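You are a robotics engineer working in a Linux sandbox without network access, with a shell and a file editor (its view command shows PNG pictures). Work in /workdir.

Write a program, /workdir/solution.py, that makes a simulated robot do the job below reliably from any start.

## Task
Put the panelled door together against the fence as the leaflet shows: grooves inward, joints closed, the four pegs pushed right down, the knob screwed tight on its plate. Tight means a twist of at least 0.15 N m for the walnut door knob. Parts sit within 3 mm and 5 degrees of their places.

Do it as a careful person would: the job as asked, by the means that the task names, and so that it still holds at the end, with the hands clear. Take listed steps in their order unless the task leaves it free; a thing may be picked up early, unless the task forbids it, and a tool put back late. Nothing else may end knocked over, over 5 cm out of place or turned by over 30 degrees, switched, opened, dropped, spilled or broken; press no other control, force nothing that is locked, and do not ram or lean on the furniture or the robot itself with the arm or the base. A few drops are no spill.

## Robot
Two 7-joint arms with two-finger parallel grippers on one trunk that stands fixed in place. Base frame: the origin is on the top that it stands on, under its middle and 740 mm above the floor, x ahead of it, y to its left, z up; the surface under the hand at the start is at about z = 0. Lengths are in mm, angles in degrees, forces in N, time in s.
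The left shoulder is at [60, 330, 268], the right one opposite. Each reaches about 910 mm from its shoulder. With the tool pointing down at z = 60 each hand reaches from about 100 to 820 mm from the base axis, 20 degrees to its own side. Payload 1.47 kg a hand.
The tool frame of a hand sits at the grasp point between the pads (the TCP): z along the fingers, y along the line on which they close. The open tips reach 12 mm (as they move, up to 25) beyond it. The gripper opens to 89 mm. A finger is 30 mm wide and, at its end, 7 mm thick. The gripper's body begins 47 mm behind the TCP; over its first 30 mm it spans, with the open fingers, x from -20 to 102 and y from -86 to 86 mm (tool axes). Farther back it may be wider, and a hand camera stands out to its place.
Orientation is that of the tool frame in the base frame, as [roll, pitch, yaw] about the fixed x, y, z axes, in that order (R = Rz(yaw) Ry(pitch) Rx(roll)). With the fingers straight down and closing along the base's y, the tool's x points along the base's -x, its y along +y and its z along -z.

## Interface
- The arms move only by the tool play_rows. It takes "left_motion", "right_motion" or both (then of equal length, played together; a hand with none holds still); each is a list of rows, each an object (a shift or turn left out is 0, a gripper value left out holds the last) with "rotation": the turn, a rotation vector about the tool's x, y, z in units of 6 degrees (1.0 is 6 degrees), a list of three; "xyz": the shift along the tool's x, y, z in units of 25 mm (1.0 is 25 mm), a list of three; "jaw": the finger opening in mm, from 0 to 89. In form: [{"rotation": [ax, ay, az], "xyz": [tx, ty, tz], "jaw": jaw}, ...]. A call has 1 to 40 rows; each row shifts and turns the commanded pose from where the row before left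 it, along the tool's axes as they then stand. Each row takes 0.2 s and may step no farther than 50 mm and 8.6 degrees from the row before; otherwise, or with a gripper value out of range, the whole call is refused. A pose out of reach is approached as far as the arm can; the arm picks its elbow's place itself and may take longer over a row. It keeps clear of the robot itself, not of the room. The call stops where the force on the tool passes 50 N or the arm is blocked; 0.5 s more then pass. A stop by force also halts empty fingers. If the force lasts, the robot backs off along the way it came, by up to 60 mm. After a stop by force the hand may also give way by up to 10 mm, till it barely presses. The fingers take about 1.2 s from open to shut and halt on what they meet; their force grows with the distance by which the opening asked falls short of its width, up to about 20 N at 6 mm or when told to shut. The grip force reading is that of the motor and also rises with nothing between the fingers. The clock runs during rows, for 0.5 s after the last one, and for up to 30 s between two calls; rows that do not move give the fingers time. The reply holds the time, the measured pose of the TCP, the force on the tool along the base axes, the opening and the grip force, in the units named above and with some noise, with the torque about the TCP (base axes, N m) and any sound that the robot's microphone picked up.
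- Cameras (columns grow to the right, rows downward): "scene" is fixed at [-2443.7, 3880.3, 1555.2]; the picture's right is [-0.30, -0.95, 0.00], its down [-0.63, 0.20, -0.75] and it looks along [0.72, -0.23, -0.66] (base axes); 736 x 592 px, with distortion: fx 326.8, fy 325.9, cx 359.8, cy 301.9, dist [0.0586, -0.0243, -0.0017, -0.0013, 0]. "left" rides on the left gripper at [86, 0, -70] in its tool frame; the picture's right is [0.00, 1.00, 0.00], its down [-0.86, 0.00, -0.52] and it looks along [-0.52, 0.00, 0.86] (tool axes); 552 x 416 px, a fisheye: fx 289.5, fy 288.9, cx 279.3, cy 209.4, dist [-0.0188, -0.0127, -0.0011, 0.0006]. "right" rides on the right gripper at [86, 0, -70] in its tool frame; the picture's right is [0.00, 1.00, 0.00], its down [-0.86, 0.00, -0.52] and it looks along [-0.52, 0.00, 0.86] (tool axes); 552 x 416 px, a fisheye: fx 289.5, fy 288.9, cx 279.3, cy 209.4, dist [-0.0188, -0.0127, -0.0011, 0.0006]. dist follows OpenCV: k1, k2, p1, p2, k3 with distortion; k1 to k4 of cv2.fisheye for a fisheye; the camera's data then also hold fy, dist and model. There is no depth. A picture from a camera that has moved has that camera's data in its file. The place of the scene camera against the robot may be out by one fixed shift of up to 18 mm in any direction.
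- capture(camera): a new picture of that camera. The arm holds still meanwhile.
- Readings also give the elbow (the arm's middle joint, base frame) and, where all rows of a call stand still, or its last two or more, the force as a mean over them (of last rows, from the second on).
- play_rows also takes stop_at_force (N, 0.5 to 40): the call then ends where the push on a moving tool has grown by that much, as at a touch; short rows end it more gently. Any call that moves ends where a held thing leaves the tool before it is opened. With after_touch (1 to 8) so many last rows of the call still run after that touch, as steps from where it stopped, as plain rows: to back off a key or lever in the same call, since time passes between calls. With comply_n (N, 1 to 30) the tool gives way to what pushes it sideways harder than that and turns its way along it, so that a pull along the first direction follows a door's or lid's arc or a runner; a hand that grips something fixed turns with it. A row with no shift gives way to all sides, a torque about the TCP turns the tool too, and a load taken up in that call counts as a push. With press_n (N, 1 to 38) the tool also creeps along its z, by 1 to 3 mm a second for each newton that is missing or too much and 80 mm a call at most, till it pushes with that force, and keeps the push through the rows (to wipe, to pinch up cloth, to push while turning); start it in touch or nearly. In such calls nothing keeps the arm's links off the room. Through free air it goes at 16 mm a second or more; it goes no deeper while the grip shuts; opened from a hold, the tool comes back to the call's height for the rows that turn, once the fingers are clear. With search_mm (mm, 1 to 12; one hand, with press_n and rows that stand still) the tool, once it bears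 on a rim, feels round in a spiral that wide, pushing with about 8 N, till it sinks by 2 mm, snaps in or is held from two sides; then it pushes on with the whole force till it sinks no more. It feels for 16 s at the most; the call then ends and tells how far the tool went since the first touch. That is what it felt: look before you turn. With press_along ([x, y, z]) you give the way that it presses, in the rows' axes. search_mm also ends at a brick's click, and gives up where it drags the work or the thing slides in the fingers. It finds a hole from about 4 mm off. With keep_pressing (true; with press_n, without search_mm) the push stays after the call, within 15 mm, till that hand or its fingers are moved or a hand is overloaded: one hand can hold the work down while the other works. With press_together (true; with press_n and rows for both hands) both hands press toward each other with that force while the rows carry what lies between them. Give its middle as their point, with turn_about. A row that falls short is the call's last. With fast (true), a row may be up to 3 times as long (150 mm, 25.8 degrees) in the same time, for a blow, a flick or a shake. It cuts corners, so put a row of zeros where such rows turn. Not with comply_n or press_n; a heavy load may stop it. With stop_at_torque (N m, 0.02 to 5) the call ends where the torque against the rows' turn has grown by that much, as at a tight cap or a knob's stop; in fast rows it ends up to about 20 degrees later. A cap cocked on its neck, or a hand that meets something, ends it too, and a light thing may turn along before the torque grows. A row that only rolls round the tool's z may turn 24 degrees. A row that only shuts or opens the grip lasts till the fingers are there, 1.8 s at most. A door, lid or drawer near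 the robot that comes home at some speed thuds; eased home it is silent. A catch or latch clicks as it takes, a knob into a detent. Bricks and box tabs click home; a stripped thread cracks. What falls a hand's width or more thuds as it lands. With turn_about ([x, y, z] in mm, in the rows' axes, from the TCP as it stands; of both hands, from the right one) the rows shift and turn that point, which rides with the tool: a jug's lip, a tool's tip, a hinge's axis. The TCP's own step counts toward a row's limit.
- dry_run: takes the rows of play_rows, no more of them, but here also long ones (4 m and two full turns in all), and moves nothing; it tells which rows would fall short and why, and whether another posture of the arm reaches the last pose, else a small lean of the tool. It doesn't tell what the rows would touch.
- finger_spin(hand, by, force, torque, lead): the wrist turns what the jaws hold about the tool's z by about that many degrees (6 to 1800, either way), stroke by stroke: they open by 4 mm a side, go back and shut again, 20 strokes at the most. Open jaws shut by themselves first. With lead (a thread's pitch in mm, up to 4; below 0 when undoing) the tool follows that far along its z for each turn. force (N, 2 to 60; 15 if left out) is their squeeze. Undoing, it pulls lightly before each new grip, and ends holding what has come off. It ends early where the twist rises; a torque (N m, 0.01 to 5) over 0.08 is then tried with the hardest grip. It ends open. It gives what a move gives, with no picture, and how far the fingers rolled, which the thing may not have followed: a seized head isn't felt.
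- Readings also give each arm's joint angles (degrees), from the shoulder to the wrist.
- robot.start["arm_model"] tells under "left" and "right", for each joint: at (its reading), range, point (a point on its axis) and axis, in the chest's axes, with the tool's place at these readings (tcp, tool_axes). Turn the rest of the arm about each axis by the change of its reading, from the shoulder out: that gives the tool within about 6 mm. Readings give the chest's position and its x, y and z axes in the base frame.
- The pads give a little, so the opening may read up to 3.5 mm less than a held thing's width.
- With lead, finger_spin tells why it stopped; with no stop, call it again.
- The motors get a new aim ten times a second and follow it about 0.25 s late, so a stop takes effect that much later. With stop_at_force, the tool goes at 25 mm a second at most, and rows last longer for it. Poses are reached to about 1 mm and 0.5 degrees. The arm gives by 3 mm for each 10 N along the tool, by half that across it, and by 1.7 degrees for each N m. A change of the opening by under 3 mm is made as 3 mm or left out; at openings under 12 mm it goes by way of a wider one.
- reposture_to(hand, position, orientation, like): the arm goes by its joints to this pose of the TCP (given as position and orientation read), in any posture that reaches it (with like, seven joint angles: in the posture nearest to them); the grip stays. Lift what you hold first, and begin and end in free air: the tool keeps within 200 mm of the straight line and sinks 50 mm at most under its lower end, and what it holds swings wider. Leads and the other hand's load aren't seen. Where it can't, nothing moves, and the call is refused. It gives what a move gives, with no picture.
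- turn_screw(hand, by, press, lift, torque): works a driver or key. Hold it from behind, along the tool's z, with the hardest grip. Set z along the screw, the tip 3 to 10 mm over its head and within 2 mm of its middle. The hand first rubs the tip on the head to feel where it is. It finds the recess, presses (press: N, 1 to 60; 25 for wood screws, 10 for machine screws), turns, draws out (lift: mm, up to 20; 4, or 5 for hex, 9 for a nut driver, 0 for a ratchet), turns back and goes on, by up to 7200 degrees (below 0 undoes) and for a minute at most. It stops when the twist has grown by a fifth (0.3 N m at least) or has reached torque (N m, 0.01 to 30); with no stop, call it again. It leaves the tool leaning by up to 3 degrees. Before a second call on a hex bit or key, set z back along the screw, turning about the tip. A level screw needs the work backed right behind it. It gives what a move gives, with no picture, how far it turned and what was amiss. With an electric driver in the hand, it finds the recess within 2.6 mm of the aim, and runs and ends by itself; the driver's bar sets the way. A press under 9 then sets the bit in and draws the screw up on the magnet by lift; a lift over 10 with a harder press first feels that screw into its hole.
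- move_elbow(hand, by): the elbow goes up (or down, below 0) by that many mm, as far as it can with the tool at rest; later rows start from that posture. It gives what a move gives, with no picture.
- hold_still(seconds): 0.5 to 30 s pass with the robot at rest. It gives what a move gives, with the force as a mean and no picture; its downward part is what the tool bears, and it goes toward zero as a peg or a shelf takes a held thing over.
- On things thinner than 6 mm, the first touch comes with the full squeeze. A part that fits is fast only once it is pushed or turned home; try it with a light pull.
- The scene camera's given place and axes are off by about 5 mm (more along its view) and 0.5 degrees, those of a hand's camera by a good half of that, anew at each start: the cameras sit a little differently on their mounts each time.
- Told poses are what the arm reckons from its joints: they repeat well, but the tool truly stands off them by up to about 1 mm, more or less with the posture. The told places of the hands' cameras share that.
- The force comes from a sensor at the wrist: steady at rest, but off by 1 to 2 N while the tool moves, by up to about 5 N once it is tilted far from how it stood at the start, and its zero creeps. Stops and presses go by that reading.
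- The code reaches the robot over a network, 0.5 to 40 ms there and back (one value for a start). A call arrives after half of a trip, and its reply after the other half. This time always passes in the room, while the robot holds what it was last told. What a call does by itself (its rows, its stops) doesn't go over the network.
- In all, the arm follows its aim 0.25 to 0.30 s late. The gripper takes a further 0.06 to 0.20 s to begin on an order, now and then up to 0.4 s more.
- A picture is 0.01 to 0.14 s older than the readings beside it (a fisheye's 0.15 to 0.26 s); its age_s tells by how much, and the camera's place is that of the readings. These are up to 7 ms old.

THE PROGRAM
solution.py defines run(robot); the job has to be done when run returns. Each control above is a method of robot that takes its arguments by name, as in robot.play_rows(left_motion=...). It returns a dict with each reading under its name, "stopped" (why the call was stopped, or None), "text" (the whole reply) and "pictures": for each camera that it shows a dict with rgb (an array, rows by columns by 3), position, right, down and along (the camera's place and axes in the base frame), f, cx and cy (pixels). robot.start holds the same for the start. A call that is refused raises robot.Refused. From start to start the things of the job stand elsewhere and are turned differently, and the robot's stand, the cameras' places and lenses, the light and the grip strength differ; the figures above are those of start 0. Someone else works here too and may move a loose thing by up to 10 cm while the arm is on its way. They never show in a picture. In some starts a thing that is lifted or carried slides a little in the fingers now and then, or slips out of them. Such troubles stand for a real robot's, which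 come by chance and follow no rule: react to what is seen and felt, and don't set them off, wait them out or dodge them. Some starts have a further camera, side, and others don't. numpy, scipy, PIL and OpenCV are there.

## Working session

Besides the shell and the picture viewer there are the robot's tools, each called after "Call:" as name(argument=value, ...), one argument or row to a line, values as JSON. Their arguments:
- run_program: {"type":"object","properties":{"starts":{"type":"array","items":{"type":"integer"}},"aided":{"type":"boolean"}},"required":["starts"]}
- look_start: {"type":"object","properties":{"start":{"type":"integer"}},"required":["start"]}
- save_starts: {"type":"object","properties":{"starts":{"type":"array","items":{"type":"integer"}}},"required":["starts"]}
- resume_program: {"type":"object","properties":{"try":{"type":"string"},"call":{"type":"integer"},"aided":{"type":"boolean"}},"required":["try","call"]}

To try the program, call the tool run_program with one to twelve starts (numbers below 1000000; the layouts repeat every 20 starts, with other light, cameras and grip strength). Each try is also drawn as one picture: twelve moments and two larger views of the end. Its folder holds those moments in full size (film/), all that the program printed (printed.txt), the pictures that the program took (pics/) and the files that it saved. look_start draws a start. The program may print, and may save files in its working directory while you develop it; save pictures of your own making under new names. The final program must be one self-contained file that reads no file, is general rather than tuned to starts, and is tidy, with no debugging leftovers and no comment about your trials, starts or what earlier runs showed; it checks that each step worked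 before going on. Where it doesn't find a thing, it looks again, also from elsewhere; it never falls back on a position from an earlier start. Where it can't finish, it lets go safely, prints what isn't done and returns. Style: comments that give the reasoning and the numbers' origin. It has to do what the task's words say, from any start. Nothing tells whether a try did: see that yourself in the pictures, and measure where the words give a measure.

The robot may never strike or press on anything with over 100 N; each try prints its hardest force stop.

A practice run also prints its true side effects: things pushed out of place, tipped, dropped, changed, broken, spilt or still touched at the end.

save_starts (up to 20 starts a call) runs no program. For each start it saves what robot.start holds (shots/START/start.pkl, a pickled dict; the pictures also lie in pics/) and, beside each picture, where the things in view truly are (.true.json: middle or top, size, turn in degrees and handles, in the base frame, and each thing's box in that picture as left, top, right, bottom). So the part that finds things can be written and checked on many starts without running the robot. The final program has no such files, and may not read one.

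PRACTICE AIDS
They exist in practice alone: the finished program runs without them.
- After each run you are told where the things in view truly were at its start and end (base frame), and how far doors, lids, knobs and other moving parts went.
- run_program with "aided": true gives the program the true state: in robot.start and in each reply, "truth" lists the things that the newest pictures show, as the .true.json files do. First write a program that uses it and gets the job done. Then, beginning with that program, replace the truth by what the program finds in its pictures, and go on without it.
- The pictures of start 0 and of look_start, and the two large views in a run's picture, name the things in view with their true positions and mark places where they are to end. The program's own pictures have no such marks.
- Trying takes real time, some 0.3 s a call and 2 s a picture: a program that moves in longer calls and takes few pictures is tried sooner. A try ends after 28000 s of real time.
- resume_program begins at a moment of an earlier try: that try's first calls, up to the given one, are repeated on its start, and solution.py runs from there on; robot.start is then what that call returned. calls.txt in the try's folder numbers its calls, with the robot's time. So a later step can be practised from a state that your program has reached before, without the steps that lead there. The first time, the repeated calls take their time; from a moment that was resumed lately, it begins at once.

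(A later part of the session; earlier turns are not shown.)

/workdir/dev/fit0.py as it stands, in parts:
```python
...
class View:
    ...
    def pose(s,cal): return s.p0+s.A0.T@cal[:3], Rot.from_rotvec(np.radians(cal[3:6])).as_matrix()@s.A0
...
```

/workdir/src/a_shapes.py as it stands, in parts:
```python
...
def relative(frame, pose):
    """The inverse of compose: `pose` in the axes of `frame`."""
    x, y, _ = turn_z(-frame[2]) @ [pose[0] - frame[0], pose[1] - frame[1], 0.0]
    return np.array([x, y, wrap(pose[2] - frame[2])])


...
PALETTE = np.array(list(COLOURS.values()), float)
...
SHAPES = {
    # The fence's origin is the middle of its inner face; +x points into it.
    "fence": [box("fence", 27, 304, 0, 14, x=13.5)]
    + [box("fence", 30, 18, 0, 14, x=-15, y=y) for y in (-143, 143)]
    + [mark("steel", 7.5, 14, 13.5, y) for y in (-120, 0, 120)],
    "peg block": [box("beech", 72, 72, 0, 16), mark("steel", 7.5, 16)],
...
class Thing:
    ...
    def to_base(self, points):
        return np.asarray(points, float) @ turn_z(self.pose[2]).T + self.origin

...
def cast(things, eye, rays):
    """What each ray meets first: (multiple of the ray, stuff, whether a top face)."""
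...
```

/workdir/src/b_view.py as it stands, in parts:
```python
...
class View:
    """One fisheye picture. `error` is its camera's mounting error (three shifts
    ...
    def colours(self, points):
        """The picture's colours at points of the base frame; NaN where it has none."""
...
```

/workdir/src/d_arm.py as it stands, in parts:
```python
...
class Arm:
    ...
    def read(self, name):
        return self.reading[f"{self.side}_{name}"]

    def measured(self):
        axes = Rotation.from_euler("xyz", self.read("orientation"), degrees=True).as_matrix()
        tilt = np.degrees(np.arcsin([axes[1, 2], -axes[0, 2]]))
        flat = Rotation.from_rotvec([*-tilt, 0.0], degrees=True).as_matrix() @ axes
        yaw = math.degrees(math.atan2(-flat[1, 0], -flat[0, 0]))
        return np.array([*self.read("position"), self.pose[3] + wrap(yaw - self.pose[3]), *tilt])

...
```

```bash
cd /workdir && cat > /tmp/a.py <<'E'
import pickle,numpy as np,cv2
np.set_printoptions(precision=2,suppress=True,linewidth=200)
P=pickle.load(open('runs/007_start0/pics.pkl','rb'))
g0=None
for p in P[11:23]:
    g=cv2.cvtColor(p['rgb'],cv2.COLOR_RGB2GRAY).astype(np.float32)[60:260,150:400]
    if g0 is None: g0=g
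    s,_=cv2.phaseCorrelate(g0,g,cv2.createHanningWindow(g.shape[::-1],cv2.CV_32F))
    print(np.array(p['position']),np.array(p['along'])*100,np.array(p['reading']['right_position']),np.array(s))
print(P[0].keys()); print(P[0]['truth'])
ims=[p['rgb'] for p in P[:11]+P[23:24]]
cv2.imwrite('v/a.png',cv2.resize(np.vstack([np.hstack(ims[i*4:i*4+4]) for i in range(3)]),None,fx=.7,fy=.7,interpolation=cv2.INTER_AREA)[...,::-1])
E
python3 /tmp/a.py
```

```text
[426.2   9.4 138.9] [-51.94   0.05 -85.45] [339.8   9.8  69.6] [ 0. -0.]
[427.2   9.2 138.9] [-51.92   0.08 -85.47] [340.9   9.4  69.5] [ -7.54 -12.07]
[427.2   9.2 138.9] [-51.91   0.07 -85.48] [340.9   9.4  69.5] [-18.21  21.81]
[427.2   9.2 138.9] [-51.91   0.07 -85.48] [340.9   9.4  69.5] [-40.73  -2.44]
[428.1   8.7 139. ] [-51.91   0.06 -85.47] [342.    9.2  69.5] [-54.48  22.84]
[428.3   9.7 138.8] [-51.92   0.05 -85.46] [342.2  10.3  69.7] [-1.45  4.36]
[428.2   9.7 138.9] [-51.92   0.05 -85.47] [342.1  10.3  69.7] [-34.4  -42.99]
[428.2   9.7 138.9] [-51.92   0.05 -85.47] [342.2  10.3  69.7] [41.49 -4.98]
[427.5  10.9 138.9] [-51.9    0.09 -85.48] [341.6  11.4  69.6] [ -2.06 -19.46]
[427.5  10.8 138.9] [-51.9    0.08 -85.48] [341.6  11.4  69.6] [ 1.74 11.89]
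[427.5  10.8 138.9] [-51.9    0.08 -85.48] [341.6  11.4  69.6] [  9.06 -28.29]
[427.5  10.8 138.9] [-51.9    0.08 -85.48] [341.6  11.4  69.6] [ 19.17 -17.27]
dict_keys(['position', 'right', 'down', 'along', 'f', 'cx', 'cy', 'fy', 'dist', 'model', 'age_s', 'rgb', 'hand', 'n', 'tag', 'truth', 'reading'])
[{'name': 'hinge stile', 'centre': [349.0, 282.0, 9.0], 'size': [262.0, 36.0, 18.0], 'yaw': -10.0, 'tilt': 0, 'foot_top_z': [0.0, 18.0]}, {'name': 'knob stile', 'centre': [137.0, 156.0, 14.0], 'size': [262.0, 36.0, 28.0], 'yaw': -160.0, 'tilt': 0, 'foot_top_z': [0.0, 29.0]}, {'name': 'end rail', 'centre': [183.0, 472.0, 9.0], 'size': [160.0, 36.0, 18.0], 'yaw': -140.0, 'tilt': 0, 'foot_top_z': [0.0, 18.0]}, {'name': 'narrow rail', 'centre': [490.0, -368.0, 9.0], 'size': [118.0, 26.0, 18.0], 'yaw': 108.0, 'tilt': 0, 'foot_top_z': [0.0, 18.0]}, {'name': 'end rail', 'centre': [575.0, 480.0, 9.0], 'size': [160.0, 36.0, 18.0], 'yaw': 53.0, 'tilt': 0, 'foot_top_z': [0.0, 18.0]}, {'name': 'narrow rail', 'centre': [376.0, 63.0, 9.0], 'size': [118.0, 26.0, 18.0], 'yaw': 4.0, 'tilt': 0, 'foot_top_z': [0.0, 18.0]}, {'name': 'maple panel', 'centre': [184.0, -112.0, 9.0], 'size': [117.0, 55.0, 18.0], 'yaw': 27.0, 'tilt': 0, 'foot_top_z': [0.0, 18.0]}, {'name': 'maple panel', 'centre': [192.0, -272.0, 9.0], 'size': [117.0, 55.0, 18.0], 'yaw': -144.0, 'tilt': 0, 'foot_top_z': [0.0, 18.0]}, {'name': 'maple panel', 'centre': [341.0, -458.0, 9.0], 'size': [117.0, 55.0, 18.0], 'yaw': -18.0, 'tilt': 0, 'foot_top_z': [0.0, 18.0]}, {'name': 'walnut peg', 'centre': [408.0, 437.0, 23.0], 'size': [8.0, 8.0, 38.0], 'yaw': -90.0, 'tilt': 0, 'foot_top_z': [4.0, 42.0]}, {'name': 'walnut peg', 'centre': [452.0, 437.0, 23.0], 'size': [8.0, 8.0, 38.0], 'yaw': -90.0, 'tilt': 0, 'foot_top_z': [4.0, 42.0]},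 {'name': 'walnut peg', 'centre': [408.0, 393.0, 23.0], 'size': [8.0, 8.0, 38.0], 'yaw': -90.0, 'tilt': 0, 'foot_top_z': [4.0, 42.0]}, {'name': 'walnut peg', 'centre': [452.0, 393.0, 23.0], 'size': [8.0, 8.0, 38.0], 'yaw': -90.0, 'tilt': 0, 'foot_top_z': [4.0, 42.0]}, {'name': 'brass knob plate', 'centre': [375.0, -360.0, 12.0], 'size': [26.0, 26.0, 4.0], 'yaw': -90.0, 'tilt': 0, 'foot_top_z': [10.0, 15.0]}, {'name': 'walnut door knob', 'centre': [288.0, -202.0, 14.0], 'size': [28.0, 28.0, 27.0], 'yaw': -89.0, 'tilt': 0, 'foot_top_z': [0.0, 27.0]}, {'name': 'door leaflet', 'centre': [583.0, 0.0, 133.0], 'size': [420.0, 193.0, 265.0], 'yaw': -90.0, 'tilt': 0, 'foot_top_z': [0.0, 265.0]}]
```

View /workdir/v/a.png

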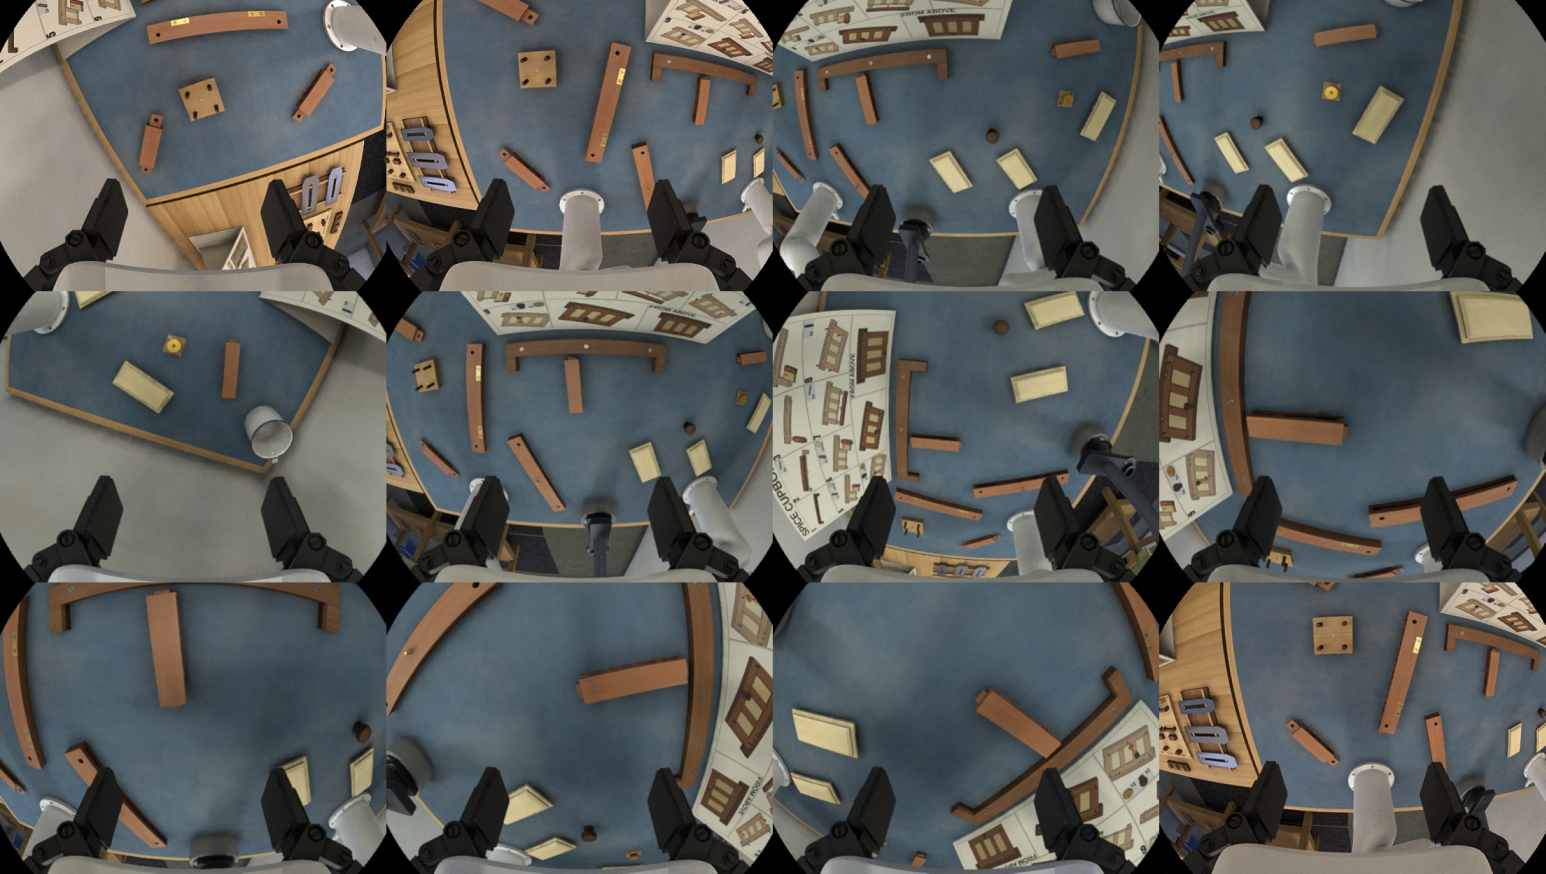

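View /workdir/v/layouts.png

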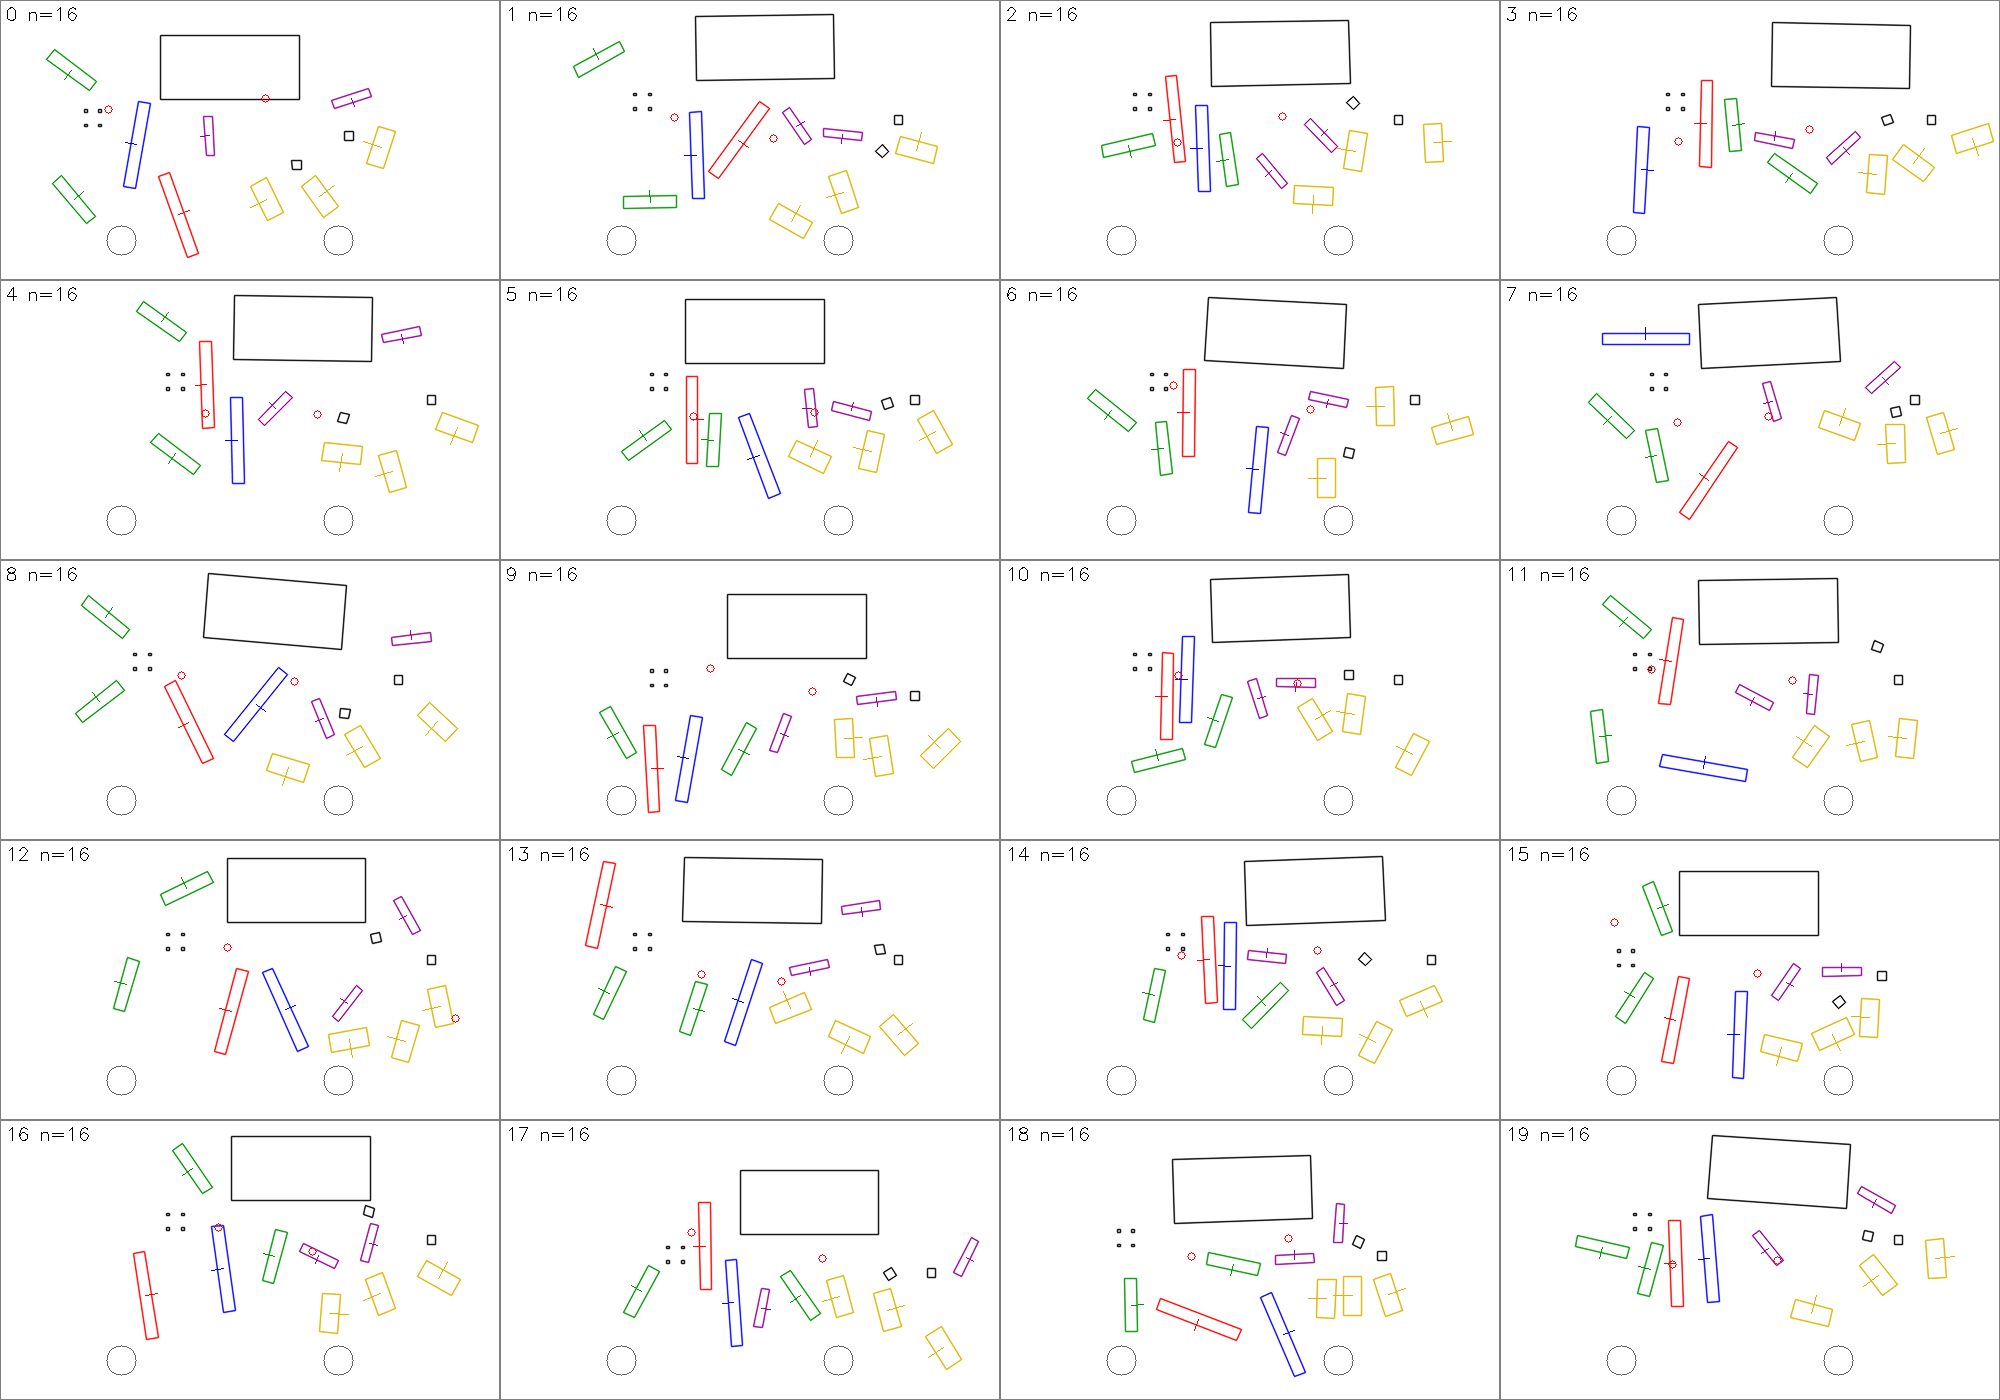

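```bash
cd /workdir && cat > dev/offline.py <<'E'
# loads the final-style sources for offline tests
import glob,pickle,time,sys
for f in sorted(glob.glob('/workdir/src/*.py')): exec(compile(open(f).read(),f,'exec'))
np.set_printoptions(precision=2,suppress=True,linewidth=200)
sys.path.insert(0,'/workdir')
from plot_layouts import things as layout_things
KIND={'maple panel':'panel','walnut peg':'peg','brass knob plate':'plate','walnut door knob':'knob','door leaflet':'leaflet'}
def true_things(T):
    out=[]
    for t in T:
        k=KIND.get(t['name'],t['name'])
        if k in SHAPES: out.append(Thing(k,[*t['centre'][:2],t['yaw']+(90 if k=='leaflet' else 0)],z=t['foot_top_z'][0]))
    return out
def layout(s):
    T=true_things(layout_things(s%20)); p=[t for t in T if t.kind=='plate'][0].pose
    return T+[Thing('fence',[p[0]+65,p[1]+400,0]),Thing('peg block',[p[0]+55,p[1]+775,0])]
def load_views(run,errors=None):
    errors=errors or {'left':np.zeros(6),'right':np.zeros(6)}; V=[]
    for p in pickle.load(open(run+'/pics.pkl','rb')):
        h=p['hand']; r=p['reading']; a=Arm.__new__(Arm); a.side=h; a.reading=r; a.pose=np.zeros(6)
        v=View(p,errors[h],a.measured(),r[h+'_opening']); v.hand=h; v.tool=a.measured(); V.append(v)
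    return V,errors
E
cat > /tmp/a.py <<'E'
exec(open('/workdir/dev/offline.py').read())
for s in range(20):
    T=layout(s); f=T[-2].pose
    R=lambda x,y:int(np.hypot(f[0]+x-60,f[1]+y+330)); L=lambda x,y:int(np.hypot(f[0]+x-60,f[1]+y-330))
    lf=[t for t in T if t.kind=='leaflet'][0]
    print(s,f[:2],'stud R',R(-162,0),'L',L(-162,0),'pegs R',R(-22,113),R(-158,-113),'L',L(-22,-113),L(-158,113),'block L',L(-10,375),'R',R(-10,375),'leaf',relative(f,lf.pose), 'rmin',sorted(int(np.hypot(t.pose[0]-60,t.pose[1]+330)) for t in T if t.kind in('panel','knob','narrow rail'))[:3])
for s in(0,3,6,17):
    V,E=load_views(f'runs/007_start{s}'); T=layout(s)
    print(s,[v.table_colour.round().tolist() for v in V[:7:2]])
    for k,z,pt in(('hinge stile',18,(20,5)),('narrow rail',18,(0,0)),('fence',14,(13,50)),('panel',18,(0,0)),('peg block',16,(0,20)),('knob',27,(0,0)),('plate',14,(8,0))):
        C=[]
        for v in V[:7]:
            for t in T:
                if t.kind==k:
                    p=t.to_base([[*pt,0]]); p[:,2]=z
                    if cast(T,v.eye,p-v.eye)[0][0]<.97: continue
                    c=v.colours(p)[0]/v.table_colour*PALETTE[0]
                    if np.isfinite(c).all(): C.append([c[0],100*c[1]/c[0],100*c[2]/c[0]])
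        C=np.array(C); print('  ',k,len(C),np.percentile(C,[10,50,90],axis=0).T.round().astype(int).tolist())
E
python3 /tmp/a.py
```

```text
0 [440.  40.] stud R 429 L 362 pegs R 601 339 L 539 283 block L 379 R 831 leaf [143. -40.   0.] rmin [144, 250, 261]
1 [ 490. -110.] stud R 346 L 515 pegs R 526 292 L 687 425 block L 425 R 728 leaf [154.   4.   1.] rmin [146, 156, 299]
2 [ 490. -110.] stud R 346 L 515 pegs R 526 292 L 687 425 block L 425 R 728 leaf [137. -42.   1.] rmin [155, 274, 292]
3 [ 490. -210.] stud R 293 L 602 pegs R 469 272 L 769 506 block L 451 R 649 leaf [ 129. -126.   -1.] rmin [230, 280, 324]
4 [ 490. -210.] stud R 293 L 602 pegs R 469 272 L 769 506 block L 451 R 649 leaf [151. -11.  -1.] rmin [202, 220, 310]
5 [ 490. -160.] stud R 317 L 558 pegs R 496 277 L 728 464 block L 435 R 688 leaf [141.  84.   0.] rmin [210, 230, 333]
6 [ 490. -160.] stud R 317 L 558 pegs R 496 277 L 728 464 block L 435 R 688 leaf [138.  22.  -3.] rmin [132, 207, 299]
7 [ 490. -160.] stud R 317 L 558 pegs R 496 277 L 728 464 block L 435 R 688 leaf [137.  41.   3.] rmin [287, 288, 370]
8 [ 490. -110.] stud R 346 L 515 pegs R 526 292 L 687 425 block L 425 R 728 leaf [142. -26.  -5.] rmin [177, 182, 252]
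9 [ 440. -160.] stud R 276 L 536 pegs R 456 229 L 701 437 block L 387 R 658 leaf [147. -43.   0.] rmin [184, 188, 269]
10 [ 490. -110.] stud R 346 L 515 pegs R 526 292 L 687 425 block L 425 R 728 leaf [151. -43.   2.] rmin [255, 261, 265]
11 [ 490. -110.] stud R 346 L 515 pegs R 526 292 L 687 425 block L 425 R 728 leaf [142.  -6.   1.] rmin [182, 195, 277]
12 [ 490. -210.] stud R 293 L 602 pegs R 469 272 L 769 506 block L 451 R 649 leaf [145.   8.   0.] rmin [125, 232, 234]
13 [ 490. -110.] stud R 346 L 515 pegs R 526 292 L 687 425 block L 425 R 728 leaf [145.  41.  -1.] rmin [135, 227, 262]
14 [ 490. -210.] stud R 293 L 602 pegs R 469 272 L 769 506 block L 451 R 649 leaf [144. -47.   2.] rmin [159, 170, 285]
15 [440. -60.] stud R 347 L 446 pegs R 524 271 L 617 354 block L 370 R 743 leaf [155.   2.   0.] rmin [141, 200, 211]
16 [ 490. -210.] stud R 293 L 602 pegs R 469 272 L 769 506 block L 451 R 649 leaf [151.  -6.   0.] rmin [144, 237, 321]
17 [ 390. -210.] stud R 206 L 565 pegs R 386 172 L 721 460 block L 360 R 589 leaf [147. -31.   0.] rmin [193, 210, 282]
18 [440. -60.] stud R 347 L 446 pegs R 524 271 L 617 354 block L 370 R 743 leaf [138.  22.   2.] rmin [189, 199, 247]
19 [ 490. -110.] stud R 346 L 515 pegs R 526 292 L 687 425 block L 425 R 728 leaf [141. -39.  -4.] rmin [163, 284, 387]
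0 [[85.0, 98.0, 110.0], [66.0, 80.0, 88.0], [60.0, 74.0, 82.0], [74.0, 90.0, 98.0]]
   hinge stile 5 [[126, 134, 137], [77, 78, 81], [60, 63, 67]]
   narrow rail 7 [[123, 137, 144], [76, 79, 81], [56, 63, 66]]
   fence 4 [[96, 105, 111], [80, 82, 85], [61, 66, 71]]
   panel 14 [[161, 191, 226], [102, 104, 106], [83, 87, 91]]
   peg block 4 [[138, 149, 160], [90, 92, 94], [66, 68, 70]]
   knob 5 [[64, 72, 83], [86, 89, 98], [72, 81, 97]]
   plate 4 [[100, 158, 212], [90, 91, 92], [44, 47, 53]]
3 [[84.0, 99.0, 111.0], [82.0, 95.0, 105.0], [79.0, 92.0, 102.0], [77.0, 90.0, 100.0]]
   hinge stile 5 [[128, 130, 138], [77, 79, 80], [61, 62, 63]]
   narrow rail 9 [[118, 126, 149], [76, 78, 80], [57, 60, 64]]
   fence 4 [[98, 105, 107], [80, 81, 82], [60, 63, 65]]
   panel 9 [[172, 178, 211], [102, 103, 104], [83, 84, 85]]
   peg block 4 [[140, 146, 156], [91, 92, 92], [66, 66, 68]]
   knob 3 [[60, 63, 66], [82, 84, 89], [69, 70, 75]]
   plate 3 [[88, 103, 116], [88, 92, 101], [44, 54, 74]]
6 [[101.0, 119.0, 132.0], [105.0, 122.0, 135.0], [89.0, 106.0, 118.0], [112.0, 131.0, 145.0]]
   hinge stile 5 [[130, 132, 144], [79, 80, 83], [60, 65, 68]]
   narrow rail 9 [[122, 126, 147], [78, 80, 82], [59, 64, 68]]
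   fence 4 [[98, 102, 111], [82, 83, 85], [64, 67, 70]]
   panel 11 [[161, 171, 183], [104, 107, 116], [86, 89, 100]]
   peg block 4 [[132, 150, 163], [92, 93, 94], [67, 70, 72]]
   knob 4 [[65, 69, 78], [85, 87, 88], [74, 76, 78]]
   plate 3 [[113, 119, 121], [87, 89, 91], [40, 44, 54]]
17 [[76.0, 87.0, 98.0], [64.0, 77.0, 86.0], [60.0, 73.0, 82.0], [71.0, 85.0, 95.0]]
   hinge stile 5 [[122, 128, 144], [75, 76, 78], [57, 61, 62]]
   narrow rail 7 [[122, 131, 153], [74, 77, 79], [54, 61, 64]]
   fence 5 [[88, 97, 110], [80, 81, 84], [60, 63, 68]]
   panel 11 [[181, 197, 218], [101, 102, 104], [83, 85, 88]]
   peg block 4 [[149, 150, 158], [90, 91, 92], [66, 67, 67]]
   knob 4 [[59, 64, 72], [85, 85, 102], [68, 71, 101]]
   plate 3 [[78, 93, 121], [90, 102, 113], [48, 88, 113]]
```

```bash
cd /workdir && cat > /tmp/a.py <<'E'
exec(open('/workdir/dev/offline.py').read())
from PIL import Image
for s in range(20):
    o=[]
    for h in('left','right'):
        a=np.array(Image.open(f'shots/{s}/pics/000_{h}.png').convert('RGB')).astype(float).reshape(-1,3)
        b=a[a[:,2]>1.08*a[:,0]+5]; o+=[len(b)//1000,np.median(b,0).astype(int).tolist(),np.percentile(b[:,2]/b[:,0].clip(1),[10,50,90]).round(2).tolist()]
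    print(s,o)
ims=[]
for s in(0,3,6,17):
    V,E=load_views(f'runs/007_start{s}')
    print(V[2].picture['rgb'][200,276],V[2].table_colour)
    ims+=[np.nan_to_num(V[i].rgb).astype(np.uint8)//2+V[i].picture['rgb']//2 for i in(2,)]
cv2.imwrite('v/a.png',np.vstack([np.hstack(ims[:2]),np.hstack(ims[2:])])[...,::-1])
E
python3 /tmp/a.py
```

```text
0 [72, [75, 85, 94], [1.17, 1.24, 1.31], 71, [71, 86, 94], [1.25, 1.35, 1.42]]
1 [85, [74, 85, 91], [1.17, 1.23, 1.3], 86, [64, 73, 79], [1.17, 1.24, 1.31]]
2 [87, [102, 118, 129], [1.18, 1.26, 1.34], 69, [85, 97, 102], [1.15, 1.2, 1.25]]
3 [87, [91, 106, 117], [1.19, 1.29, 1.35], 84, [80, 91, 99], [1.17, 1.24, 1.3]]
4 [86, [81, 91, 101], [1.17, 1.24, 1.31], 94, [74, 86, 95], [1.21, 1.3, 1.38]]
5 [86, [52, 64, 69], [1.22, 1.31, 1.4], 75, [68, 78, 83], [1.17, 1.23, 1.29]]
6 [81, [93, 109, 120], [1.19, 1.26, 1.35], 98, [108, 125, 137], [1.18, 1.29, 1.35]]
7 [68, [74, 83, 90], [1.16, 1.21, 1.27], 43, [72, 80, 85], [1.15, 1.18, 1.21]]
8 [92, [80, 96, 108], [1.24, 1.34, 1.41], 94, [89, 103, 118], [1.22, 1.32, 1.4]]
9 [105, [64, 76, 88], [1.25, 1.35, 1.45], 83, [72, 84, 95], [1.23, 1.32, 1.41]]
10 [86, [76, 90, 102], [1.24, 1.33, 1.42], 89, [70, 81, 89], [1.2, 1.28, 1.36]]
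11 [74, [90, 100, 111], [1.17, 1.25, 1.31], 100, [81, 93, 104], [1.22, 1.31, 1.39]]
12 [80, [79, 92, 103], [1.21, 1.31, 1.39], 60, [68, 77, 83], [1.17, 1.22, 1.28]]
13 [67, [69, 77, 84], [1.16, 1.21, 1.27], 89, [78, 90, 96], [1.17, 1.24, 1.31]]
14 [80, [71, 82, 92], [1.2, 1.3, 1.38], 82, [66, 74, 84], [1.2, 1.27, 1.34]]
15 [39, [86, 95, 101], [1.15, 1.19, 1.23], 71, [84, 94, 100], [1.15, 1.2, 1.26]]
16 [102, [89, 112, 127], [1.31, 1.42, 1.5], 105, [80, 97, 108], [1.26, 1.37, 1.45]]
17 [62, [75, 85, 94], [1.17, 1.26, 1.33], 76, [60, 71, 79], [1.24, 1.33, 1.42]]
18 [74, [79, 91, 96], [1.16, 1.21, 1.28], 81, [79, 91, 97], [1.18, 1.24, 1.3]]
19 [68, [95, 108, 113], [1.15, 1.19, 1.25], 19, [81, 91, 94], [1.14, 1.16, 1.19]]
[75 91 99] [66. 80. 88.]
[167 118  85] [ 82.  95. 105.]
[107 118 128] [105. 122. 135.]
[70 83 92] [64. 77. 86.]
```

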